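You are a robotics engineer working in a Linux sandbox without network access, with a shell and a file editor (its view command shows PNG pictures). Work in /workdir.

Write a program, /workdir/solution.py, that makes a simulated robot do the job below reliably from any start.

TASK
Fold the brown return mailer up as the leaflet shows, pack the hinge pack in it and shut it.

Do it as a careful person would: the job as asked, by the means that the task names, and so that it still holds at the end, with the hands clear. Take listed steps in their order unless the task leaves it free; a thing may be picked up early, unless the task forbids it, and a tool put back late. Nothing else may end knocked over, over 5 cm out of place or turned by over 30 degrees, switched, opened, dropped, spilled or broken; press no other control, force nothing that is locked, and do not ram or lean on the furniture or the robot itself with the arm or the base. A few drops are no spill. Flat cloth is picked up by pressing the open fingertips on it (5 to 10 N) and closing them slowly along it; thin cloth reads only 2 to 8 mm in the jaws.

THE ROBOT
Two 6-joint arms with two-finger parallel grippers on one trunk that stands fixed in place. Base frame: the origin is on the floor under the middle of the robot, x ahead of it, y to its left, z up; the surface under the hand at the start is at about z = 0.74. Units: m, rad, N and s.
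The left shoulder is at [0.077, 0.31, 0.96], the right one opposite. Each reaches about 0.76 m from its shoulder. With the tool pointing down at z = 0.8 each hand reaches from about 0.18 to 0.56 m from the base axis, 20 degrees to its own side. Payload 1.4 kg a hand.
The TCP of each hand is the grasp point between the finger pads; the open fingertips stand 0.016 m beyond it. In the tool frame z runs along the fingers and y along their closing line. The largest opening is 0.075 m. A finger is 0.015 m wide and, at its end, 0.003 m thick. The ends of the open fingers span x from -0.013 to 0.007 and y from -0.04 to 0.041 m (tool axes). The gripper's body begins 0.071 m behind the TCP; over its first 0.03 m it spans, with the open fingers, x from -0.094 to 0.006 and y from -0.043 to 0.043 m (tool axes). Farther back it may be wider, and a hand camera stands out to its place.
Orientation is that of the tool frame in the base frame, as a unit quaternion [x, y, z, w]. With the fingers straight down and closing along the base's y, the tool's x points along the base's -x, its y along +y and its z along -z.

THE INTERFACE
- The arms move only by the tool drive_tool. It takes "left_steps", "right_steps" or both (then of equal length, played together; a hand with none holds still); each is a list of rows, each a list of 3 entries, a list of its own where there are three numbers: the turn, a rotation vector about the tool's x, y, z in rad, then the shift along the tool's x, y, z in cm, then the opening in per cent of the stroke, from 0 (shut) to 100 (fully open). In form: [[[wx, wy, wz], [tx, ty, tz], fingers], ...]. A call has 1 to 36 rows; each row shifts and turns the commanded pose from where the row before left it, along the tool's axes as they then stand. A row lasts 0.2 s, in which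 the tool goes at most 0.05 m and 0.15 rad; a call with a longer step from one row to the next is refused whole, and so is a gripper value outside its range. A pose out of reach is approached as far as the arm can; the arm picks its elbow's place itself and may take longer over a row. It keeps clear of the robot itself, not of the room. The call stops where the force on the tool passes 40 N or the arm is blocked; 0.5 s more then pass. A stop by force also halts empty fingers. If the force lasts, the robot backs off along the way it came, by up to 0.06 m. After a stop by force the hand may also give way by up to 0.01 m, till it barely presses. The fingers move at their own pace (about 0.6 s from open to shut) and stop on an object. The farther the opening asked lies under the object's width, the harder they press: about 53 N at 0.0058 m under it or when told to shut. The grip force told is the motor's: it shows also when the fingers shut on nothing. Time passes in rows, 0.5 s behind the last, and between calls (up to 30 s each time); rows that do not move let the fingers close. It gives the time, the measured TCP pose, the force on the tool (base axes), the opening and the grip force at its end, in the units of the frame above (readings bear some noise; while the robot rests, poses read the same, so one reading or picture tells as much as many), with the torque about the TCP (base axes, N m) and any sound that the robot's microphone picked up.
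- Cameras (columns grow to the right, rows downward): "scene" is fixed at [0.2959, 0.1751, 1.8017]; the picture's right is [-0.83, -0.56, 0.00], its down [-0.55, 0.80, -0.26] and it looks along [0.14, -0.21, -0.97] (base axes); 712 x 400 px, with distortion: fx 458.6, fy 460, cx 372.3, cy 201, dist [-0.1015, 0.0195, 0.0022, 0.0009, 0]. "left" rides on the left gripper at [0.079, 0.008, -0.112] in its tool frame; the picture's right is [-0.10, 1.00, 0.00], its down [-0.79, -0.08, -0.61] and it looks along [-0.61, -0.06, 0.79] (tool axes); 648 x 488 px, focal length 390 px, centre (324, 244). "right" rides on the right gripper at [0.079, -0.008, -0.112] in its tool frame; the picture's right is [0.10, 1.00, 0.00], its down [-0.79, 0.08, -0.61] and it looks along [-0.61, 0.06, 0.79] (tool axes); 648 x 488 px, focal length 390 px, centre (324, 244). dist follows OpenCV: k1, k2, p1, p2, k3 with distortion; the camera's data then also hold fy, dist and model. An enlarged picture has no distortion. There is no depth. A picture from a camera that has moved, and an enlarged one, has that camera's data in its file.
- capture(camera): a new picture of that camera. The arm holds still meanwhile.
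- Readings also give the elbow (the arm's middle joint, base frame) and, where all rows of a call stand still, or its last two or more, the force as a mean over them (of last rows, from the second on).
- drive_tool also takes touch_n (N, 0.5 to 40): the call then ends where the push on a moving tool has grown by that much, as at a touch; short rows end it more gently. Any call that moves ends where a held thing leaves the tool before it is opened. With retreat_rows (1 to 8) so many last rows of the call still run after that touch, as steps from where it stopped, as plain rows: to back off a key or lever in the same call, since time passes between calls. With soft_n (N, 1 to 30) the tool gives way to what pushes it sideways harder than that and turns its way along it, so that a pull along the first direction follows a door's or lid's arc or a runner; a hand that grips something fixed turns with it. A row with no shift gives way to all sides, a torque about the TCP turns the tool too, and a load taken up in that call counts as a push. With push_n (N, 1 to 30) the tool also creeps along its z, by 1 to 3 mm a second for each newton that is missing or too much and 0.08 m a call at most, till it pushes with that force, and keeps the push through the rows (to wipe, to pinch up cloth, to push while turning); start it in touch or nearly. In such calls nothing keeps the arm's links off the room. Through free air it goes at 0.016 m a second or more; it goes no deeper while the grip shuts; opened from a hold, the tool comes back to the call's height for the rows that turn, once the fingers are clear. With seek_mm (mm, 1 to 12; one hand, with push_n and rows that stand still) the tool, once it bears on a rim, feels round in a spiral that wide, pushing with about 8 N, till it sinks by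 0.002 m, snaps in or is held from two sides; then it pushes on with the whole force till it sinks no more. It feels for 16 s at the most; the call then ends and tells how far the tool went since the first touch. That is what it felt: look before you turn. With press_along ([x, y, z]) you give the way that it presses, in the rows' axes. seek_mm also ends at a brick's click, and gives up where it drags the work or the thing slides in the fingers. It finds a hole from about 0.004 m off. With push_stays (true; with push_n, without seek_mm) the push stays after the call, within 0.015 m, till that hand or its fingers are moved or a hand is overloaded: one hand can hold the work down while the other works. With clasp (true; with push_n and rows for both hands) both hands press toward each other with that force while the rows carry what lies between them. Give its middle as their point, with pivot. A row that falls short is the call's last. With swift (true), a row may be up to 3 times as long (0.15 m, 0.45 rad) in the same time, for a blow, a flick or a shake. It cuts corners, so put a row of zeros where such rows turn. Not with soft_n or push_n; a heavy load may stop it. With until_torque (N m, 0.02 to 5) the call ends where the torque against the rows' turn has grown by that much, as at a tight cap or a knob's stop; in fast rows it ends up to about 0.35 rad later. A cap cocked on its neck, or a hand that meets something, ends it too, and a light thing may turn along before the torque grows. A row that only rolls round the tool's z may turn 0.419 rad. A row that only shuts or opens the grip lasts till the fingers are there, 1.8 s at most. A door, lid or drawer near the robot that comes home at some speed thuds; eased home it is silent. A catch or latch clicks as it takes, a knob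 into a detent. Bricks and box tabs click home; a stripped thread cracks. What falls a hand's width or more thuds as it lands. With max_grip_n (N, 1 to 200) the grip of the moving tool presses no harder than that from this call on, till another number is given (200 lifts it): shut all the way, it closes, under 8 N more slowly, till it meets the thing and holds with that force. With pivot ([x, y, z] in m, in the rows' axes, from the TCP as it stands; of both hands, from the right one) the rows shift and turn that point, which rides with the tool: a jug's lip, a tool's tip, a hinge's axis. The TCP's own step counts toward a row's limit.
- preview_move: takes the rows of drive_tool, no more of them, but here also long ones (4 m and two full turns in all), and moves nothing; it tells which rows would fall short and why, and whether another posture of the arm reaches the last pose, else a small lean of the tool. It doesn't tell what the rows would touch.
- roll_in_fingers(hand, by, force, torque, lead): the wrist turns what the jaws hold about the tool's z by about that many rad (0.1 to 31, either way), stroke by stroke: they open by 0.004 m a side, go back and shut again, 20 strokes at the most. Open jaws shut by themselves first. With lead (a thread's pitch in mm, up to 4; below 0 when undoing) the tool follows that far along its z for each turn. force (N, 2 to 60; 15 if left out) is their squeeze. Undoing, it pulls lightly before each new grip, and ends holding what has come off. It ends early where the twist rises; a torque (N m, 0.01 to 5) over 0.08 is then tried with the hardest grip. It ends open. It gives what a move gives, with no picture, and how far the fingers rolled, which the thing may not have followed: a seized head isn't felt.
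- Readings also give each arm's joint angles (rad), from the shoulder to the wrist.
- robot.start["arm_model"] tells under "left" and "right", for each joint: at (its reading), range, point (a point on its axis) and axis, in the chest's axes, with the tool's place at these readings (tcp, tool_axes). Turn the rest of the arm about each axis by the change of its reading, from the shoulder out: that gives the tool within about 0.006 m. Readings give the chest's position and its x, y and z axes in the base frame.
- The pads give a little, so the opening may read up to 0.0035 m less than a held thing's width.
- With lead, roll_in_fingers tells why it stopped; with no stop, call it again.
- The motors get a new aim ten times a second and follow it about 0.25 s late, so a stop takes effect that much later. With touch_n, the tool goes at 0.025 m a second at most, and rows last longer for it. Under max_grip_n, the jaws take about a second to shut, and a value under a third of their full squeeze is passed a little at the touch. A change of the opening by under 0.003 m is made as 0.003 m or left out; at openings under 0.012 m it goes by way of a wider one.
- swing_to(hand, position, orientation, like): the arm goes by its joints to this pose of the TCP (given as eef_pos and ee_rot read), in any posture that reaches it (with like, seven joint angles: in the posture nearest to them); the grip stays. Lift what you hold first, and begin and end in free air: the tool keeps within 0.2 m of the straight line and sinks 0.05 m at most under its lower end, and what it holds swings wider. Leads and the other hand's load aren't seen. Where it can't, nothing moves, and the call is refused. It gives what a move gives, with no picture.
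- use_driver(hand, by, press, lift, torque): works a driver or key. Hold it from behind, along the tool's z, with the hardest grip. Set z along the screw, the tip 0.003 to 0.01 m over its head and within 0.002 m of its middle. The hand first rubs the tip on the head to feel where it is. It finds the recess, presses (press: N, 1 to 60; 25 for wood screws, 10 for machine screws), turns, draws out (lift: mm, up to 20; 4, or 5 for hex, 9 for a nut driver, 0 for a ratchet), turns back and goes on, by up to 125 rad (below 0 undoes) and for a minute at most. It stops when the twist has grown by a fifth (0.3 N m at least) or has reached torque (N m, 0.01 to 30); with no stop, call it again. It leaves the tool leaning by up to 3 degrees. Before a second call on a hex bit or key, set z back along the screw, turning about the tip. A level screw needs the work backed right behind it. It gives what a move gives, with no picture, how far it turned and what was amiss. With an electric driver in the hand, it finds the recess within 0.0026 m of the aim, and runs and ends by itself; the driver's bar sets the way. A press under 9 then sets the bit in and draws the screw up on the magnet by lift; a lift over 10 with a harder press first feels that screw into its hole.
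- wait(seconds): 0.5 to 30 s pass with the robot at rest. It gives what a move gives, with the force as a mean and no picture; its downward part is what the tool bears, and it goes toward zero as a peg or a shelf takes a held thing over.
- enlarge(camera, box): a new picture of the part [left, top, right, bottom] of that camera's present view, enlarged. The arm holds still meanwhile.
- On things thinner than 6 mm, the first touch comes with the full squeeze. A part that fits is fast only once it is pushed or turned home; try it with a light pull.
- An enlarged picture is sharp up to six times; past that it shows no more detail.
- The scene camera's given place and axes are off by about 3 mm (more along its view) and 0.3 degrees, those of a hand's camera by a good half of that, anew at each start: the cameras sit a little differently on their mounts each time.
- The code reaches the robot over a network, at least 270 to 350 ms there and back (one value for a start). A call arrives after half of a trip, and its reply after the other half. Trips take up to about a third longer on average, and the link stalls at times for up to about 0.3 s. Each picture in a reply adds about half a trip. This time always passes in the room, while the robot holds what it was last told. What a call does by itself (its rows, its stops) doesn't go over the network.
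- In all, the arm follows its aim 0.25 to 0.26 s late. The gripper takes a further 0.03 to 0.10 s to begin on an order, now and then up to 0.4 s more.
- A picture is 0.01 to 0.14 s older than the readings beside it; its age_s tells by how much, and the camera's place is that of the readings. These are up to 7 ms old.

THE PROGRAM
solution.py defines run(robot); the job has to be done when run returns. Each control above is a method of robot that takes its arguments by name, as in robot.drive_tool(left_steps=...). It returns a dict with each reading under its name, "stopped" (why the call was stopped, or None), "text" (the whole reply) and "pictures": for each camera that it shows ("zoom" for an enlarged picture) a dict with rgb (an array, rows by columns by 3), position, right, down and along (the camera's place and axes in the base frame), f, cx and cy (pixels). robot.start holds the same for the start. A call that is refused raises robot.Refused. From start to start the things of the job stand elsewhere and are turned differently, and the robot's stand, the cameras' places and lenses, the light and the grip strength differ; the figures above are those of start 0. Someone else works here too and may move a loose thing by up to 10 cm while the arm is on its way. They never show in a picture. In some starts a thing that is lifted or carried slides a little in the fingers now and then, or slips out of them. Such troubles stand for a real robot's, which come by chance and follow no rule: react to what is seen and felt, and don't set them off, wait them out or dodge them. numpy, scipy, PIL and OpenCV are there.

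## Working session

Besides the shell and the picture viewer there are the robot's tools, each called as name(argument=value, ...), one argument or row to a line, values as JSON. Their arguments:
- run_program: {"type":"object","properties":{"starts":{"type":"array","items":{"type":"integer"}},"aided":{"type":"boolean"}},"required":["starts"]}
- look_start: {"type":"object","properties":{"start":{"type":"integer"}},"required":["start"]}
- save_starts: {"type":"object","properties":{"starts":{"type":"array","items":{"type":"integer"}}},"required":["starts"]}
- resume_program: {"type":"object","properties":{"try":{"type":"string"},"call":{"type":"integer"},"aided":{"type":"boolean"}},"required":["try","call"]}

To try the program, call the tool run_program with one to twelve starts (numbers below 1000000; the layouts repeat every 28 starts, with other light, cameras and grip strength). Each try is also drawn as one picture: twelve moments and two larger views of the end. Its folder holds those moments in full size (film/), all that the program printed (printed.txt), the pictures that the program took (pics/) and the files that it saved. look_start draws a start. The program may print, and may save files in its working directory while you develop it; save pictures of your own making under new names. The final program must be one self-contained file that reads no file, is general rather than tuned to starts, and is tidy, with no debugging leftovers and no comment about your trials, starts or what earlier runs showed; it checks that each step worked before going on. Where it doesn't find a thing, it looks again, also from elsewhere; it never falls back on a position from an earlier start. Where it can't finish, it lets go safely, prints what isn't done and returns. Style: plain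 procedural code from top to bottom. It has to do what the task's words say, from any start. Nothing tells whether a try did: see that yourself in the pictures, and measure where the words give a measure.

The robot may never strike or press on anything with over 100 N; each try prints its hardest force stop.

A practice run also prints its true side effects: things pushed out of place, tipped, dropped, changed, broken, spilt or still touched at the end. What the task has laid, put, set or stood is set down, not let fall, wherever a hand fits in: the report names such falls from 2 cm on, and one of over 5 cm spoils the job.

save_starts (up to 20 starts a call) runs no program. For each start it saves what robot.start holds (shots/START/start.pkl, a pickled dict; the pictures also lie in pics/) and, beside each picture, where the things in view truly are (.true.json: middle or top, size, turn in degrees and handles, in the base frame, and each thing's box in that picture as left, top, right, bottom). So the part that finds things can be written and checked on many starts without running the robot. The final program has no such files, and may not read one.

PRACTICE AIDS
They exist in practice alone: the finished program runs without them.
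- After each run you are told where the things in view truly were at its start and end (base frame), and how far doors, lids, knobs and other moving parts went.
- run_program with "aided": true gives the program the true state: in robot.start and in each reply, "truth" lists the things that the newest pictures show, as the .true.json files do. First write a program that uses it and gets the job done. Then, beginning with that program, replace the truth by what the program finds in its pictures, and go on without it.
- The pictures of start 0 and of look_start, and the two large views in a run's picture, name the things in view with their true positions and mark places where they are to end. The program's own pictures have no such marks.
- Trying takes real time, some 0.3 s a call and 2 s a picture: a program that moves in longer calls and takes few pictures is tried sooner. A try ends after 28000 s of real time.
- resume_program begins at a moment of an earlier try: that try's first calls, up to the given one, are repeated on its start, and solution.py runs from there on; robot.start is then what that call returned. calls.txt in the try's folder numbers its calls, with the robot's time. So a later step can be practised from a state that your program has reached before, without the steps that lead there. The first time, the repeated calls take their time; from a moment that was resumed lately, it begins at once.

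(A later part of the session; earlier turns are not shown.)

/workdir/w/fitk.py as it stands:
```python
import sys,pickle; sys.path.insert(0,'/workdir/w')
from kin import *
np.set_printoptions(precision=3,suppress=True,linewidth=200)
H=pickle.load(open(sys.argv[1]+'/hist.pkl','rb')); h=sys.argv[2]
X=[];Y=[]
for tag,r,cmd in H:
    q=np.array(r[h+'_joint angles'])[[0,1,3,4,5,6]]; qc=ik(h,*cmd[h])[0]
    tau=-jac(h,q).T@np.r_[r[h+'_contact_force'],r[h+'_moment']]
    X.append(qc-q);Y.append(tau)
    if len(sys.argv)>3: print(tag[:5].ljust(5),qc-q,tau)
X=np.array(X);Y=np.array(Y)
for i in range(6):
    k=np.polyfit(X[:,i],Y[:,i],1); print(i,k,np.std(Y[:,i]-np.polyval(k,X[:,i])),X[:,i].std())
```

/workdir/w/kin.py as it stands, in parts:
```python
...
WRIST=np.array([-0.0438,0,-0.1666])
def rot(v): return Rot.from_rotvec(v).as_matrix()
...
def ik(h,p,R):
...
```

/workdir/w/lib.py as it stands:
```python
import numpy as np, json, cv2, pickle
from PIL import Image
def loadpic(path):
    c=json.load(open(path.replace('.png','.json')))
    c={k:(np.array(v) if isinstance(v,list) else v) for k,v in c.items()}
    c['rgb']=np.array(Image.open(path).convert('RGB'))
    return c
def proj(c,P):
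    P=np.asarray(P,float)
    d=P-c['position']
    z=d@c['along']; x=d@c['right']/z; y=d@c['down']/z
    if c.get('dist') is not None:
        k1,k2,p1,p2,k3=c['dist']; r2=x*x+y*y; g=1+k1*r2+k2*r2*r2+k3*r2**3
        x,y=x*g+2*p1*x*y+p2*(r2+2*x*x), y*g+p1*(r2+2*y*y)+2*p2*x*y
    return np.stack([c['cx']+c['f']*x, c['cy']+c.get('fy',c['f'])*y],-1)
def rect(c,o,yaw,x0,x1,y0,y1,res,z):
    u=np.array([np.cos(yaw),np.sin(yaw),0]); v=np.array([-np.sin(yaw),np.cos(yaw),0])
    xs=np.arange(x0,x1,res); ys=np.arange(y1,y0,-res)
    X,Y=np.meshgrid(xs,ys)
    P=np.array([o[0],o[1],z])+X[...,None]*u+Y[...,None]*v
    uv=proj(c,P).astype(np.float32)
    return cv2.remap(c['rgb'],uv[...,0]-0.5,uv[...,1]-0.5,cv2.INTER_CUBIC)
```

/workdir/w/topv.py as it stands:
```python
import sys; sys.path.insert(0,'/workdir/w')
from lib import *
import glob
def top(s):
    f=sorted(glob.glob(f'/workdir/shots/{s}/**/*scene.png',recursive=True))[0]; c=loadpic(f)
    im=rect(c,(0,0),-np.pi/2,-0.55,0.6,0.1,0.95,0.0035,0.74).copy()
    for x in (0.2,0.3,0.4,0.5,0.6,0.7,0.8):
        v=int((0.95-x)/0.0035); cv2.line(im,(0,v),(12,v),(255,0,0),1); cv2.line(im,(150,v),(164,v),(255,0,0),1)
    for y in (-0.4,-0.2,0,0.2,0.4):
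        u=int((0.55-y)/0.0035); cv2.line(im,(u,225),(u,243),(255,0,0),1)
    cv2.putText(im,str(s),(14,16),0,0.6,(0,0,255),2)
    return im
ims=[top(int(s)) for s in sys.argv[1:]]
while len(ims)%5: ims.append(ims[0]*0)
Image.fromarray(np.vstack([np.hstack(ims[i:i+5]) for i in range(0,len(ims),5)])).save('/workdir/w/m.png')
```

```bash
cd /workdir; ls; ls w; cat w/kin.py w/dev.py
```

```text
log.txt
pics
runs
shots
solution.py
start0
w
L
__pycache__
dev.py
e0.png
e1.png
edge.py
fitc.py
fitk.py
kin.py
lib.py
m.png
mont.py
pushing.py
sheet0.png
sheet12.png
sheet24.png
steps.py
t.py
top.png
topv.py
z.png
import numpy as np
from scipy.spatial.transform import Rotation as Rot
SIDE={'left':1.0,'right':-1.0}
LO=np.array([-2.583,-1.536,0.035,-1.536,0.035,-2.059]); HI=np.array([3.019,2.059,3.054,1.536,3.107,2.059])
UPPER,FORE,FORE_OFF,LINK=0.264,0.2522,0.2400,0.0737
WRIST=np.array([-0.0438,0,-0.1666])
def rot(v): return Rot.from_rotvec(v).as_matrix()
def fk(h,q):
    s=SIDE[h]; yaw=-s*q[0]
    er=np.array([np.cos(yaw),np.sin(yaw),0]); ez=np.array([0,0,1.]); et=np.cross(ez,er)
    d=lambda a: np.sin(a)*er+np.cos(a)*ez
    S=np.array([0.06,0.3*s,0.96])+0.02*er
    E=S+UPPER*d(q[1]); J=E+FORE*d(q[1]+q[2]-FORE_OFF); a=q[1]+q[2]+q[3]
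    W=J+LINK*d(a)
    R=np.stack([d(a+np.pi/2),et,d(a)],1)
    R=R@rot([-s*(q[4]-np.pi/2),0,0])@rot([0,0,-s*q[5]])
    return W-R@WRIST,R,(S,E,J,W)
def ik(h,p,R):
    s=SIDE[h]; W=p+R@WRIST
    v=W-np.array([0.06,0.3*s,0.96]); yaw=np.arctan2(v[1],v[0])
    er=np.array([np.cos(yaw),np.sin(yaw),0]); ez=np.array([0,0,1.]); et=np.cross(ez,er)
    z=R[:,2]; a=np.arctan2(z@er,z@ez)%(2*np.pi)
    d=lambda a: np.sin(a)*er+np.cos(a)*ez
    b=np.arcsin(np.clip(-z@et,-1,1))
    R0=np.stack([d(a+np.pi/2),et,d(a)],1)@rot([b,0,0])
    M=R0.T@R; c=np.arctan2(M[1,0],M[0,0])
    j=v-0.02*er-LINK*d(a); r,zz=j@er,j[2]; L=np.hypot(r,zz)
    cb=(L*L-UPPER**2-FORE**2)/(2*UPPER*FORE)
    bend=np.arccos(np.clip(cb,-1,1))
    q1=np.arctan2(r,zz)-np.arctan2(FORE*np.sin(bend),UPPER+FORE*np.cos(bend))
    q2=bend+FORE_OFF
    q=np.array([-s*yaw,q1,q2,a-q1-q2,np.pi/2-s*b,-s*c])
    margin=min((q-LO).min(),(HI-q).min(),(UPPER+FORE-L)*10)
    return q,margin
if __name__=='__main__':
    import pickle
    for st in range(4):
        d=pickle.load(open(f'/workdir/shots/{st}/start.pkl','rb'))
        for h in SIDE:
            q=np.array(d[h+'_joint angles'])[[0,1,3,4,5,6]]
            p,R,_=fk(h,q); R1=Rot.from_quat(d[h+'_ee_rot']).as_matrix()
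            print(h,np.round(p-d[h+'_eef_pos'],4),np.round(Rot.from_matrix(R.T@R1).as_rotvec(),3),np.round(ik(h,np.array(d[h+'_eef_pos']),R1)[0]-q,3))
    q=np.array([-0.426, 0.592, 1.016, 1.497, 1.569, -0.117]); p,R,_=fk('right',q); print(p,Rot.from_matrix(R).as_quat())
    for h in SIDE:
        m=d['arm_model'][h]; rng=np.random.default_rng(0)
        q=np.array(m['at'])+rng.normal(0,0.4,7); q[2]=0
        p=np.array(m['tcp']); R=np.array(m['tool_axes']).T
        for i in range(6,-1,-1):
            if i==2: continue
            Q=rot(np.array(m['axis'][i])*(q[i]-m['at'][i])); p=Q@(p-m['point'][i])+m['point'][i]; R=Q@R
        p2,R2,_=fk(h,q[[0,1,3,4,5,6]]); print(p+[0,0,0.96]-p2,Rot.from_matrix(R.T@R2).as_rotvec(), ik(h,p2,R2)[0]-q[[0,1,3,4,5,6]])
    for x in (0.3,0.4,0.5,0.6):
        print(x,[round(ik('right',np.array([x,y,0.76]),np.diag([-1.,1,-1]))[1],2) for y in (-0.3,-0.2,-0.1,0,0.1,0.2)])
def jac(h,q):
    p,R,_=fk(h,q); J=np.zeros((6,6))
    for i in range(6):
        d=np.zeros(6); d[i]=1e-5; p1,R1,_=fk(h,q+d)
        J[:3,i]=(p1-p)/1e-5; J[3:,i]=Rot.from_matrix(R1@R.T).as_rotvec()/1e-5
    return J
import numpy as np, pickle
from kin import *
from lib import proj
LOG=open('log.txt','w')
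def log(*a): print(*a,file=LOG,flush=True)
def I(v): return '('+' '.join('%.0f'%x for x in v)+')'
class Abort(Exception): pass
TIP=0.016; TABLE=0.74
def A(*x): return np.array(x,float)
def hand_R(fin,lean=0,toward=0):
    """fin azimuth (deg); body leans by lean deg toward azimuth toward"""
    R=rot([0,0,np.radians(fin)])@np.diag([-1.,1,-1])
    t=np.radians(toward)
    return rot(np.radians(lean)*A(-np.sin(t),np.cos(t),0))@R
class Bot:
    def __init__(s,robot):
        s.robot=robot; s.r=robot.start; s.cmd={}; s.g={}; s.T={}; s.n=0; s.hist=[]
        s.scene=robot.start.get('pictures',{}).get('scene')
        for h in SIDE:
            s.cmd[h]=s.meas(h); s.g[h]=round(s.r[h+'_finger_gap']/0.075*100)
            s.g[h]=min(100,max(0,s.g[h]))
        s.take(robot.start)
    def meas(s,h): return np.array(s.r[h+'_eef_pos']),Rot.from_quat(s.r[h+'_ee_rot']).as_matrix()
    def take(s,r):
        if 'clock' in r and 'left_eef_pos' in r: s.r=r
        t=r.get('truth')
        if t:
            if isinstance(t,dict): t=t.get('things',t)
            s.now={x['name'].replace('brown return mailer','').strip():x for x in t}
            s.T.update(s.now)
        return r
    def angles(s):
        ab=lambda n:''.join(w[0] for w in n.split()).upper() if ' ' in n else n
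        return ' '.join(f"{ab(n)}={x['now']:.1f}" for n,x in s.now.items() if 'now' in x and abs(x['now'])>2.9)+(' |%.0f %.0f %.0f y%.0f t%.0f'%(*(np.array(s.now['']['centre'])*1000),s.now['']['yaw'],s.now['']['tilt']) if '' in s.now else '')
    def show(s,tag,hs):
        s.hist.append((tag,{k:v for k,v in s.r.items() if k not in('pictures','text')},dict(s.cmd))); pickle.dump(s.hist,open('hist.pkl','wb'))
        o=f"[{s.n}] {s.r['clock']:.0f}s {tag}"
        for h in hs:
            p,R=s.meas(h); e=(s.cmd[h][0]-p)*1000
            o+=f" {h[0]} {I(p*1000)} e{I(e)} F{I(s.r[h+'_contact_force'])} g{s.r[h+'_finger_gap']*1000:.1f}"
        extra=[l for l in s.r['text'].split('\n') if not l.startswith(('clock','left_','right_','chest','right joints','left joints','truth','stops so far'))]
        log(o,' / '.join(l[-110:] if 'as far along' not in l else 'TOUCH' for l in extra),s.angles() if s.T else '')
    def rows(s,h,path,step=0.04,turn=0.13):
        p0,R0=s.cmd[h]; out=[]
        for p1,R1,g in path:
            g=s.g[h] if g is None else g
            m=ik(h,p1,R1)
            if m[1]<-0.03: log('UNREACHABLE',h,np.round(p1,3),np.round(m[0],2),round(m[1],2)); raise Abort()
            rv=Rot.from_matrix(R0.T@R1).as_rotvec()
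            n=int(max(1,np.ceil(np.linalg.norm(p1-p0)/step),np.ceil(np.linalg.norm(rv)/turn))); R=R0
            for i in range(n):
                out.append([(rv/n).tolist(),(R.T@(p1-p0)/n*100).tolist(),float(g)]); R=R@rot(rv/n)
            p0,R0=p1,R1; s.g[h]=g
        s.cmd[h]=(p0,R0)
        return out
    def move(s,h,path,tag='',step=0.04,turn=0.13,**kw):
        p0=s.cmd[h][0]
        rows=s.rows(h,path,step,turn)
        for i in range(0,len(rows),36):
            s.n+=1; s.take(s.robot.drive_tool(**{h+'_steps':rows[i:i+36]},**kw))
            if s.r['stopped']: break
        if s.r['stopped']:
            if 'as far along' in s.r['stopped'] and len(path)==1:
                d=s.cmd[h][0]-p0; d/=np.linalg.norm(d)
                s.cmd[h]=(p0+d*((s.meas(h)[0]-p0)@d),s.cmd[h][1])
            else: s.cmd[h]=s.meas(h)
        if 'out of reach' in s.r['text']: s.cmd[h]=s.meas(h)
        if tag or s.r['stopped'] or 'out of reach' in s.r['text']: s.show(tag,[h])
        if 'out of reach' in s.r['text']: raise Abort()
        return s.r
    def both(s,pl,pr,tag='',step=0.04,turn=0.13,**kw):
        a=s.rows('left',pl,step,turn); b=s.rows('right',pr,step,turn)
        n=max(len(a),len(b))
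        a+=[[[0,0,0],[0,0,0],a[-1][2]]]*(n-len(a)); b+=[[[0,0,0],[0,0,0],b[-1][2]]]*(n-len(b))
        for i in range(0,n,36):
            s.n+=1; s.take(s.robot.drive_tool(left_steps=a[i:i+36],right_steps=b[i:i+36],**kw))
        if tag or s.r['stopped'] or 'out of reach' in s.r['text']: s.show(tag,['left','right'])
        if 'out of reach' in s.r['text']: raise Abort()
    def wait(s,t,tag='wait'):
        s.n+=1; s.take(s.robot.wait(seconds=t)); s.show(tag,[])
    def cap(s,cam):
        s.n+=1; r=s.take(s.robot.capture(camera=cam)); return r['pictures'][cam]
    def zoom(s,P,half):
        if s.scene is None: s.scene=s.cap('scene')
        c=s.scene; u=proj(c,P); k=half*c['f']/np.linalg.norm(P-c['position'])
        box=[max(0,int(u[0]-k*1.78)),max(0,int(u[1]-k)),min(712,int(u[0]+k*1.78)),min(400,int(u[1]+k))]
        s.n+=1; r=s.take(s.robot.enlarge(camera='scene',box=box)); return r['pictures']['zoom']
    def frame(s):
        m=s.T['']; s.o=A(m['centre'][0],m['centre'][1],TABLE); s.yaw=m['yaw']; s.Rb=rot([0,0,np.radians(s.yaw)])
    def B(s,x,y,z): return s.o+s.Rb@A(x,y,z)/1000
def at(P,R,off=(0,0,TIP)): return P-R@np.array(off)
K=A(80,80,80,10,10,10)
def push(h,P,R,F,off=(0,0,TIP),g=None):
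    """command that makes the tool point off, resting at P, exert F"""
    p=at(P,R,off); q=ik(h,p,R)[0]; F=np.array(F,float)
    p1,R1,_=fk(h,q+jac(h,q).T@np.r_[F,np.cross(P-p,F)]/K)
    return (p1,R1,g)
def tip(b,h,off=(0,0,TIP)):
    p,R=b.meas(h); return np.round(b.Rb.T@(p+R@np.array(off)-b.o)*1000,1)
def tipw(b,h,off=(0,0,TIP)):
    p,R=b.meas(h); return p+R@np.array(off)
def hz(b,h,box):
    b.n+=1; b.take(b.robot.enlarge(camera=h,box=box))

def preview(b,paths):
    """paths: {hand:[(p,R),...]} one row each"""
    kw={}
    for h,path in paths.items():
        p0,R0=b.cmd[h]; rows=[]
        for p1,R1 in path:
            rows.append([Rot.from_matrix(R0.T@R1).as_rotvec().tolist(),(R0.T@(p1-p0)*100).tolist(),float(b.g[h])]); p0,R0=p1,R1
        kw[h+'_steps']=rows
    try: return b.robot.preview_move(**kw)['text']
    except Exception as e: return 'REFUSED '+str(e)
def wrench(b,h,off=(0,0,TIP)):
    """force and moment (about tool point off) that the arm exerts, from the deflection"""
    q=ik(h,*b.meas(h))[0]; qc=ik(h,*b.cmd[h])[0]; p,R=b.meas(h)
    w=np.linalg.solve(jac(h,q).T,K*(qc-q)); return w[:3],w[3:]-np.cross(R@np.array(off),w[:3])
def restore(b,run,n):
    """take the commanded poses as they were at that logged call of an earlier try"""
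    t=b.r['clock']; H=pickle.load(open(f'/workdir/runs/{run}/hist.pkl','rb'))
    H=[x for x in H if x[1]['clock']<=t+0.01]; b.cmd=dict(H[-1][2]); log('restored',H[-1][0],H[-1][1]['clock'],t)
    for h in SIDE:
        if b.r[h+'_grip_force']>20: b.g[h]=0
```

```bash
cd /workdir; cat w/steps.py; cat solution.py; cat w/lib.py
```

```text
from dev import *
import pushing as PU
ez=A(0,0,1)
def azim(v): return np.degrees(np.arctan2(v[1],v[0]))
def push_blank(b,goals,XE,pack):
    last=None; R=hand_R(0); b.both(*[[(A(0.30,0.36*SIDE[h],0.93),R,0)] for h in SIDE])
    for k in range(14):
        b.frame(); o=b.o[:2]; yaw=np.radians(b.yaw); m=PU.miss(o,yaw,goals)
        if m<0.012: break
        pl=PU.plan(o,yaw,goals,XE,pack)
        if pl is None: log('no stroke'); raise Abort()
        h,path,n,o1,y1=pl
        if last and last!=h: home(b,last)
        last=h; sh=PU.SHOULDER[h]; far=np.linalg.norm(path-sh,axis=1).max(); rad=azim(path[3]-sh)
        R,depth=stroke_pose(h,path)
        P=lambda p,z:(at(A(p[0],p[1],TABLE+z),R),R,0)
        p0=b.cmd[h][0].copy(); p0[2]=max(p0[2],0.80)
        d=path[-1]-path[-2]; d*=0.004/np.linalg.norm(d)
        b.move(h,[(p0,b.cmd[h][1],0),P(path[0],0.04),P(path[0],0.01)],step=0.03)
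        b.move(h,[P(path[0],-depth)]+[P(p,-depth) for p in path[1:-1]]+[P(path[-1]+d,-depth),P(path[-1]+d,-depth),P(path[-1]-d,0.01),P(path[-1]-d,0.04)],f'push->{I(o1*1000)} {np.degrees(y1):.0f} d{depth*1000:.0f}',step=0.015)
    if last: home(b,last)
def home(b,h):
    s=SIDE[h]; p0=b.cmd[h][0].copy(); p0[2]=max(p0[2],0.85); R=hand_R(0)
    b.move(h,[(p0,b.cmd[h][1],None),(A(0.30,0.36*s,0.93),R,None)])

def about(pose,C,axis,deg):
    Q=rot(axis*np.radians(deg)); return (C+Q@(pose[0]-C),Q@pose[1],None)
def aim(h,P,z,y,fin=None):
    """tool along z, closing along +-y; the roll that the arm likes best"""
    Rs=[np.stack([np.cross(k*y,z),k*y,z],1) for k in (1,-1)]
    if fin is not None: return max(Rs,key=lambda R:-R[:,0]@fin)
    return max(Rs,key=lambda R:ik(h,at(P,R),R)[1])
def catch_poses(h,E,u,L,deep=27,g=0.06,dip=30):
    a=np.radians(dip); z=u*np.cos(a)-ez*np.sin(a); n=u*np.sin(a)+ez*np.cos(a)
    R=aim(h,E,z,n); low=lambda g:(0,-np.sign(R[:,1]@n)*g/2,TIP); G=g/0.00075
    P=lambda du,dz:(at(E+u*du/1000+ez*dz/1000,R,low(g)),R,G)
    T=E+u*L/1000-z*(L-deep)/1000+ez*0.002
    shut=[(at(T,R,low(k)),R,k/0.00075) for k in (0.05,0.04,0.03,0.02,0.01)]+[(at(T,R,low(0.003)),R,0)]*4
    return [P(-25,60),P(-15,25)],[P(-13,4)],[P(deep+3,6)],shut
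def carry(b,h,o,yaw,lift=0.0,n=4):
    p,R=b.cmd[h]; d=(yaw-b.yaw+180)%360-180; out=[]
    for t in np.linspace(0,1,n+1)[1:]:
        Q=rot(ez*np.radians(d*t)); out.append((b.o+(o-b.o)*t+Q@(p-b.o)+ez*lift*t,Q@R,None))
    b.o,b.yaw,b.Rb=o,yaw,rot(ez*np.radians(yaw))
    return out
def shifted(b,h,d,g=None): return (b.cmd[h][0]+d,b.cmd[h][1],g)
def lever_catch(b):
    b.frame(); ex,ey,_=b.Rb.T
    Rp=hand_R(-60,35,0); R0=hand_R(-60,20,0); P=b.B(-40,-93,3)
    b.move('left',[(at(A(P[0]+0.09,P[1],0.81),R0),R0,0),(at(P+A(0.02,0,0.025),Rp),Rp,0),(at(P+ez*0.004,Rp),Rp,0)],'over',step=0.03)
    h='right'; near,down,slide,shut=catch_poses(h,b.B(127,172,0),-ex,45)
    b.move(h,near); b.move(h,down,'down',step=0.015); b.cap(h)
    b.move('left',[(at(P-ez*0.018,Rp),Rp,0)],'lever',step=0.004); b.cap(h); b.cap('scene')
    if b.T['']['tilt']<5: raise Abort()
    b.move(h,slide,'in',step=0.015); b.cap(h)
    b.move('left',[(at(P+ez*0.004,Rp),Rp,0)],'unlever',step=0.004)
    b.move('left',[(at(P+A(0.02,0,0.025),Rp),Rp,0),(at(A(P[0]+0.09,P[1],0.81),R0),R0,0)]); home(b,'left')
    b.move(h,shut,'pinch'); b.cap(h)
def wrench_cmd(h,P,R,F,M,off,g=None):
    p=at(P,R,off); q=ik(h,p,R)[0]
    p1,R1,_=fk(h,q+jac(h,q).T@np.r_[F,np.cross(P-p,F)+M]/K)
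    return (p1,R1,g)
def pinch_up(b,h,x,N=16,sq=9,top=9,G=0.068,verbose=True):
    b.frame(); ex,ey,_=b.Rb.T
    R0=aim(h,b.B(x,-80,0),-ez,ey); s=np.sign(R0[:,1]@ey)
    Rt=lambda d: rot(-ex*np.radians(d))@R0
    inn=lambda g:(0,s*g/2,TIP); out=lambda g:(0,-s*g/2,TIP); g=G/0.00075
    tilt=lambda:np.degrees(np.arcsin(-s*b.meas(h)[1][2,1]))
    R=Rt(-11); E=b.B(x,-122,0)
    b.move(h,[(at(E+ez*0.05,R,out(G)),R,g),(at(E+ez*0.012,R,out(G)),R,g)])
    b.move(h,[(at(E-ez*0.004,R,out(G)),R,g)]*2,step=0.006); z=tipw(b,h,out(G))[2]-TABLE
    E=b.B(x,-84,0)+ez*(z-0.003)
    b.move(h,[(at(E,R,out(G)),R,g)]*2,'shove' if verbose else '',step=0.006); E=tipw(b,h,out(G))
    lev=-2
    for i in range(3):
        R=Rt(lev); mid=E+R@(np.array((0,0,TIP))-out(G))
        b.move(h,[push(h,mid,R,-ez*N,g=g)]*3,step=0.008,turn=0.06); t=tilt()
        if abs(t-lev)<1.5: break
        lev=t
    if verbose: log('  level',round(t,1),tip(b,h,inn(G)),tip(b,h,out(G)),b.angles())
    lev=t; PA=tipw(b,h,inn(G)); R=Rt(lev); o=(0,s*G*0.2,TIP)
    b.move(h,[push(h,PA+R@(np.array(o)-inn(G)),R,-ez*N,o,60)]*7,max_grip_n=sq); k=b.r[h+'_finger_gap']; PA=tipw(b,h,inn(k))
    if verbose: log(f'  shut tilt {tilt()-lev:.1f} gap {k*1000:.1f} F {b.r[h+"_grip_force"]}',tip(b,h,inn(k)),tip(b,h,out(k)),b.T['front wall']['now'])
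    for d in np.arange(0,top+0.1,3):
        k=b.r[h+'_finger_gap']
        b.move(h,[push(h,PA,Rt(lev+d),-ez*N,inn(k),60)]*2,turn=0.02,max_grip_n=sq); k=b.r[h+'_finger_gap']
        if verbose: log(f'  d{d:.0f} tilt {tilt()-lev:.1f} gap {k*1000:.1f} F {b.r[h+"_grip_force"]}',tip(b,h,inn(k)),tip(b,h,out(k)),b.T['front wall']['now'])
        if k<0.05: break
def unpinch(b,h):
    p,R=b.meas(h); b.move(h,[(p,R,100)]*2+[(p+ez*0.05,R,100)],max_grip_n=200)

HAND=A(*[(x,y,z) for x in (-0.094,0.006) for y in (-0.043,0.043) for z in (-0.071,-0.101)],(0.1,0,-0.112))
def stroke_pose(h,path):
    sh=PU.SHOULDER[h]; rad=azim(path[3]-sh); d=np.r_[path[-1]-path[1],0]; d/=np.linalg.norm(d); best=None
    for lean in (0,10,20,30):
        for fin in range(-90,91,30):
            R=hand_R(rad+fin,lean,rad+180); score=-0.015*lean-0.001*abs(fin); den=9
            for p in (path[0],path[-1]):
                P=A(p[0],p[1],TABLE); q,m=ik(h,at(P+ez*0.04,R),R); J=jac(h,q); Jt=J[:3]+np.cross(J[3:].T,R[:,2]*TIP).T
                C=Jt/K@Jt.T*1000; den=min(den,C[2,2]-1.1*C[2]@d)
                score-=20*max(0,0.15-m)+200*max(0,0.18-(at(P,R)+HAND@R.T)[:,0].min())
            score+=min(den,1.5)
            if best is None or score>best[0]: best=(score,R,den)
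    return best[1],np.clip(best[2]*0.003,0.004,0.008)
import sys; sys.path.insert(0,'/workdir/w')
from steps import *
def run(robot):
  try:
    b=Bot(robot); h='right'; b.cap('scene')
    for i in range(3):
        pinch_up(b,h,60,top=9+3*i); b.cap(h); b.wait(5); unpinch(b,h); log('rest',b.T['front wall']['now'],b.angles())
  except Abort: log('abort')
import numpy as np, json, cv2, pickle
from PIL import Image
def loadpic(path):
    c=json.load(open(path.replace('.png','.json')))
    c={k:(np.array(v) if isinstance(v,list) else v) for k,v in c.items()}
    c['rgb']=np.array(Image.open(path).convert('RGB'))
    return c
def proj(c,P):
    P=np.asarray(P,float)
    d=P-c['position']
    z=d@c['along']; x=d@c['right']/z; y=d@c['down']/z
    if c.get('dist') is not None:
        k1,k2,p1,p2,k3=c['dist']; r2=x*x+y*y; g=1+k1*r2+k2*r2*r2+k3*r2**3
        x,y=x*g+2*p1*x*y+p2*(r2+2*x*x), y*g+p1*(r2+2*y*y)+2*p2*x*y
    return np.stack([c['cx']+c['f']*x, c['cy']+c.get('fy',c['f'])*y],-1)
def rect(c,o,yaw,x0,x1,y0,y1,res,z):
    u=np.array([np.cos(yaw),np.sin(yaw),0]); v=np.array([-np.sin(yaw),np.cos(yaw),0])
    xs=np.arange(x0,x1,res); ys=np.arange(y1,y0,-res)
    X,Y=np.meshgrid(xs,ys)
    P=np.array([o[0],o[1],z])+X[...,None]*u+Y[...,None]*v
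    uv=proj(c,P).astype(np.float32)
    return cv2.remap(c['rgb'],uv[...,0]-0.5,uv[...,1]-0.5,cv2.INTER_CUBIC)
```

```bash
cd /workdir; ls runs; ls runs/031_start24 runs/031_start24/pics runs/032*; cat runs/031_start24/calls.txt | head -20; cat w/pushing.py; cat w/L
```

```text
003_start0
004_start0
005_start0
006_start0
007_start0
008_start0
009_start0
010_start0
011_start0
012_start0
013_start0
014_start0
015_start0
016_start0
017_start4
018_start7
019_start24
020_start24
021_start24
022_start0
023_start0
024_start0
025_start22
026_start22
027_start22
028_start22
029_start24
030_start24
031_start24
032_start24
runs/031_start24:
calls.txt
film
film.png
hist.pkl
log.txt
pics
printed.txt
solution.py

runs/031_start24/pics:
000_left.json
000_left.png
000_right.json
000_right.png
000_scene.json
000_scene.png
024_right.json
024_right.png
042_right.json
042_right.png
061_right.json
061_right.png

runs/032_start24:
calls.txt
film
film.png
hist.pkl
log.txt
pics
printed.txt
solution.py
1 1.9 s drive_tool
2 6.3 s drive_tool
3 10.7 s drive_tool
4 14.8 s drive_tool
5 19.2 s drive_tool
6 23.7 s drive_tool
7 27.1 s drive_tool
8 30.0 s drive_tool
9 31.6 s drive_tool
10 33.6 s drive_tool
11 35.9 s drive_tool
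12 37.5 s drive_tool
13 40.1 s drive_tool
14 41.4 s drive_tool
15 42.8 s drive_tool
16 44.2 s drive_tool
17 45.6 s drive_tool
18 46.0 s capture
19 51.9 s wait
20 53.5 s drive_tool
import numpy as np, cv2
from kin import *
HALF=[(0,-96),(8,-99),(11,-107),(91,-107),(91,-105),(116,-103),(140.5,-88),(140.5,-60),(140.5,-55.8),(147.8,-55.8),(147.8,-51.5),(205.2,-48.6),
      (205.2,48.6),(147.8,51.5),(147.8,55.8),(140.5,55.8),(140.5,88),(116,103),(91,105),(91,108),(83,110.5),(96,114),(108,124),(119,139),(127,153.5),(127,191),(83,206),(83,213.8),(78,213.8),(78,239),(72,254),(56,260.6),(0,260.6)]
OUTLINE=np.array(HALF+[(-x,y) for x,y in HALF[-2:0:-1]])/1000
CENTROID=np.array([0,0.0535]); GYRATION=0.15
def turn2(a):
    c,s=np.cos(a),np.sin(a); return np.stack([np.stack([c,-s],-1),np.stack([s,c],-1)],-2)
def strokes():
    spots=[((35,-107),(0,1)),((70,-107),(0,1)),((105,-104),(-0.08,1)),((140.5,-78),(-1,0)),((140.5,78),(-1,0)),((184,-50),(0,1)),((184,50),(0,-1)),
           ((207,0),(-1,0)),((207,-30),(-1,0)),((207,30),(-1,0)),((127,172),(-1,0)),((108,197),(-0.32,-0.95)),((115,133),(-0.8,0.6)),((78,232),(-1,0)),((40,260.6),(0,-1)),((0,260.6),(0,-1))]
    spots+=[((-p[0],p[1]),(-n[0],n[1])) for p,n in spots if p[0]]
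    out=[]
    for p,n in spots:
        p=np.array(p)/1000; n=np.array(n,float); r=p-CENTROID
        for a in (-0.3,0,0.3):
            f=turn2(a)@n; w=(r[0]*f[1]-r[1]*f[0])/GYRATION**2+1e-6
            speed=np.linalg.norm(f+w*np.array([-r[1],r[0]]))
            for length in (0.012,0.02,0.03,0.045,0.06,0.08,0.1,0.125,0.15,0.18):
                t=np.linspace(0,length/speed,5); pole=CENTROID+np.array([-f[1],f[0]])/w
                shift=pole-turn2(w*t)@pole
                out.append((w*t,shift,shift+turn2(w*t)@p,p-n*0.02,n))
    return [np.array(x) for x in zip(*out)]
TURNS,SHIFTS,PATHS,ENTRIES,NORMALS=strokes()
SHOULDER={h:np.array([0.06,0.3*s]) for h,s in SIDE.items()}
def options(o,yaw,edge,pack):
    M=turn2(yaw); path=o+np.concatenate([ENTRIES[:,None],PATHS],1)@M.T
    reach=np.array([np.linalg.norm(path-SHOULDER[h],axis=2).max(1) for h in SIDE])
    os_=o+SHIFTS@M.T; yaws=yaw+TURNS
    c=os_+turn2(yaws)@CENTROID
    ok=(reach.min(0)<0.6)&(path[:,:,0].min(1)>max(edge+0.025,0.235))&(c[:,:,0].min(1)>edge+0.10)&(c[:,:,0].max(1)<max(c[0,0,0]+0.01,edge+0.28))
    if pack is not None:
        local=((pack-os_)[...,None,:]@turn2(yaws))[...,0,:]
        gap=np.linalg.norm(local[:,:,None]-OUTLINE,axis=3).min(2)
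        ok&=(gap.min(1)>min(0.08,gap[0,0]-0.002))&(np.linalg.norm(path-pack,axis=2).min(1)>0.11)
    return ok,os_[:,-1],yaws[:,-1],path,reach.argmin(0)
def miss(o,yaw,goals):
    best=np.inf
    for go,gy in goals:
        d=(o+turn2(yaw)@CENTROID)-(go+turn2(gy)@CENTROID); a=(yaw-gy+np.pi)%(2*np.pi)-np.pi
        best=np.minimum(best,np.sqrt(d[...,0]**2+(0.5*d[...,1])**2+(0.16*a)**2))
    return best
def plan(o,yaw,goals,edge,pack):
    ok,o1,y1,path,hand=options(o,yaw,edge,pack)
    first=np.where(ok,miss(o1,y1,goals),np.inf); best=None
    order=np.argsort(first); order=order[np.isfinite(first[order])]
    for i in np.r_[order[:25],order[25::12]]:
        ok2,o2,y2,_,_=options(o1[i],y1[i],edge,None)
        score=min(first[i],np.where(ok2,miss(o2,y2,goals),np.inf).min()+0.003)+0.25*first[i]
        if best is None or score<best[0]: best=(score,i)
    if best is None: return None
    i=best[1]
    return list(SIDE)[hand[i]],path[i],turn2(yaw)@NORMALS[i],o1[i],y1[i]
if __name__=='__main__':
    import json,glob,time
    XE=dict(zip(range(28),[.205,.25,.2,.205,.3,.25,.2,.3,.205,.25,.2,.2,.3,.25,.2,.2,.3,.2,.25,.2,.25,.2,.25,.2,.2,.3,.2,.25]))
    rng=np.random.default_rng(0)
    for s in range(28):
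        t=json.load(open(glob.glob(f'/workdir/shots/{s}/**/*scene*.true.json',recursive=True)[0])); t=t if isinstance(t,list) else t['things']
        d={x['name']:x for x in t}; o=np.array(d['brown return mailer']['centre'][:2]); yaw=np.radians(d['brown return mailer']['yaw'])
        e=XE[s]; goals=[(np.array([e+0.155,-0.02]),np.pi)]; pack=np.array([0.6,d['hinge pack']['centre'][1]+0.13]); t0=time.time()
        for k in range(25):
            if miss(o,yaw,goals)<0.012: break
            h,path,n,o,yaw=plan(o,yaw,goals,e,pack); o=o+rng.normal(0,0.004,2); yaw+=rng.normal(0,0.02)
        print(s,k,np.round(o,3),round(np.degrees(yaw)),round(time.time()-t0,1),end=' | ')
#!/bin/bash
cat $(ls -d /workdir/runs/* | tail -1)/log.txt | cut -c1-${1:-230}
```

View /workdir/start0/pics/000_scene.png

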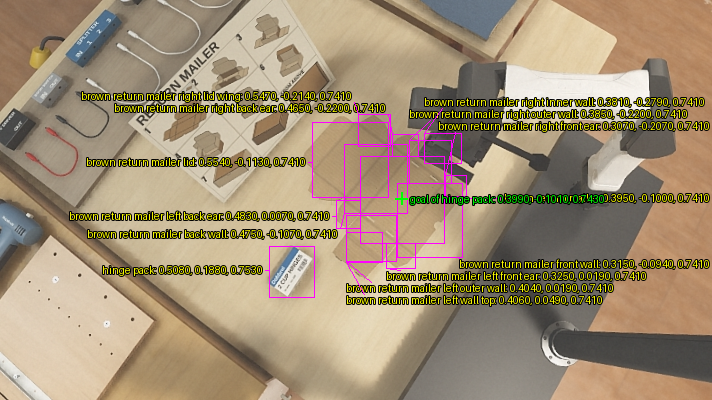

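```bash
cd /workdir/w; cat > t.py <<'E'
from kin import *
import itertools
ez=np.array([0,0,1.])
def pose(o,yaw,th,phi,gam,px,k):
    Rb=rot(ez*np.radians(yaw)); ex,ey,_=Rb.T
    d=lambda a:-ey*np.cos(np.radians(a))+ez*np.sin(np.radians(a))
    P=o+ex*px+ey*0.054+0.108*d(th)+0.026*d(th+phi)
    z=-(d(th+phi)*np.cos(np.radians(gam))+ex*np.sin(np.radians(gam))); y=k*d(th+phi+90)
    R=np.stack([np.cross(y,z),y,z],1); return P-R[:,2]*0.016,R
res=[]
for x,y,yaw,gam,px,k in itertools.product((0.37,0.39,0.41,0.43),(-0.1,-0.05,0,0.05),range(120,200,10),(0,15,30,45),(0.05,-0.05),(1,-1)):
    o=np.array([x,y,0.74]); m=9; xm=9
    for th,phi in ((0,30),(45,15),(90,5),(120,0),(150,-5)):
        p,R=pose(o,yaw,th,phi,gam,px,k); m=min(m,ik('left',p,R)[1]); xm=min(xm,(p+R@WRIST)[0],(p+R@[0.1,0,-0.112])[0])
        if m<0: break
    if m>0: res.append((round(m,2),x,y,yaw,gam,px,k,round(xm,3)))
res.sort(reverse=True)
for g in (0,15,30,45):
    for r in [r for r in res if r[4]==g and r[7]>0.2][:7]: print([float(v) for v in r])
E
python3 t.py
```

```text
[0.16, 0.43, 0.05, 140.0, 30.0, -0.05, -1.0, 0.212]
[0.42, 0.43, 0.05, 150.0, 45.0, -0.05, -1.0, 0.238]
[0.41, 0.41, 0.05, 150.0, 45.0, -0.05, -1.0, 0.218]
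```

```bash
cd /workdir/w; wc -l edge.py fitc.py fitk.py top.py topv.py; cat edge.py fitc.py | head -90; cat mont.py
```

```text
   9 edge.py
  36 fitc.py
  13 fitk.py
  15 topv.py
  73 total
import sys; sys.path.insert(0,'/workdir/w')
from lib import *
import glob
for s in sys.argv[1:]:
    f=sorted(glob.glob(f'/workdir/shots/{s}/**/*scene.png',recursive=True))[0]; c=loadpic(f)
    im=rect(c,(0,0),-np.pi/2,-0.15,0.4,0.1,0.4,0.001,0.74).astype(float)
    g=np.abs(cv2.Sobel(cv2.GaussianBlur(im,(0,0),1.5),cv2.CV_64F,0,1)).sum(2)
    p=np.median(g,1); pk=[i for i in range(2,len(p)-2) if p[i]==p[max(0,i-6):i+7].max() and p[i]>12]
    print(s,np.round(c['position'],2),[(round(0.4-i*0.001,3),int(p[i])) for i in pk])
import pickle,re,numpy as np
from kin import *
from scipy.optimize import least_squares
D=pickle.load(open('/workdir/runs/021_start24/prev.pkl','rb'))
S=[];free=[]
for path,t in D:
    ms=re.findall(r'(left|right) hand would fall short: row ([\d, ]+) \(row (\d+): ([^;]+);',t)
    if not ms: free.append({h:path[h][-1] for h in SIDE}); continue
    if any('other arm' not in m[3] for m in ms): continue
    k=min(int(m[2]) for m in ms)
    if k<3: continue
    S.append({h:((path[h][k-1][0]+path[h][k-2][0])/2,path[h][k-1][1]) for h in SIDE})
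print(len(S),len(free))
def feats(S):
    F={}
    for h in SIDE:
        P=np.array([s[h][0] for s in S]); R=np.array([s[h][1] for s in S]); L=np.array([fk(h,ik(h,*s[h])[0])[2] for s in S]); F[h]=(P,R,L)
    return F
F=feats(S)
def segd(a0,a1,b0,b1):
    u=a1-a0;v=b1-b0;w=a0-b0; a=(u*u).sum(-1)+1e-12;b=(u*v).sum(-1);c=(v*v).sum(-1)+1e-12;d=(u*w).sum(-1);e=(v*w).sum(-1)
    s=np.clip((b*e-c*d)/(a*c-b*b+1e-14),0,1); t=np.clip((b*s+e)/c,0,1); s=np.clip((b*t-d)/a,0,1)
    return np.linalg.norm(w+s[:,None]*u-t[:,None]*v,axis=1)
def caps(F,h,x):
    P,R,L=F[h]; out=[(L[:,1],L[:,2],x[0]),(L[:,2],L[:,3],x[1])]
    for c in x[2:].reshape(-1,5):
        out.append((P+R@np.array([c[0],0,c[1]]),P+R@np.array([c[2],0,c[3]]),c[4]))
    return out
def dist(x,F=F,arg=False):
    d=np.array([segd(a[0],a[1],b[0],b[1])-a[2]-b[2] for a in caps(F,'left',x) for b in caps(F,'right',x)])
    return d.argmin(0) if arg else d.min(0)
if __name__=='__main__':
  for init in ([[-.044,-.167,-.044,-.08,.05]],[[-.044,-.167,-.044,-.08,.05],[-.03,-.06,0,0,.03]],[[-.044,-.167,-.044,-.08,.05],[-.03,-.06,0,0,.03],[0.02,-.11,.079,-.112,.03]]):
    x=np.r_[0.04,0.04,np.ravel(init)]
    r=least_squares(dist,x,loss='soft_l1',f_scale=0.004)
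    print(np.round(r.x[:2],3),np.round(r.x[2:].reshape(-1,5),3),np.round(np.percentile(r.fun,[2,10,50,90,98])*1000,1),np.bincount(dist(r.x,arg=True)))
import sys,glob
from PIL import Image, ImageDraw
def mont(fs,out,cols=2,scale=1.0):
    ims=[Image.open(x).convert('RGB') for x in fs]
    w=int(max(i.width for i in ims)*scale); h=int(max(i.height for i in ims)*scale)
    W=Image.new('RGB',(w*cols,h*((len(ims)+cols-1)//cols)))
    for i,(im,f) in enumerate(zip(ims,fs)):
        im=im.resize((int(im.width*scale),int(im.height*scale)),Image.LANCZOS)
        ImageDraw.Draw(im).text((3,3),f.split('/')[-1],fill=(255,0,0))
        W.paste(im,((i%cols)*w,(i//cols)*h))
    W.save(out)
if __name__=='__main__':
    mont(sys.argv[3:],'/workdir/w/m.png',int(sys.argv[1]),float(sys.argv[2]))wc: top.py: No such file or directory
```

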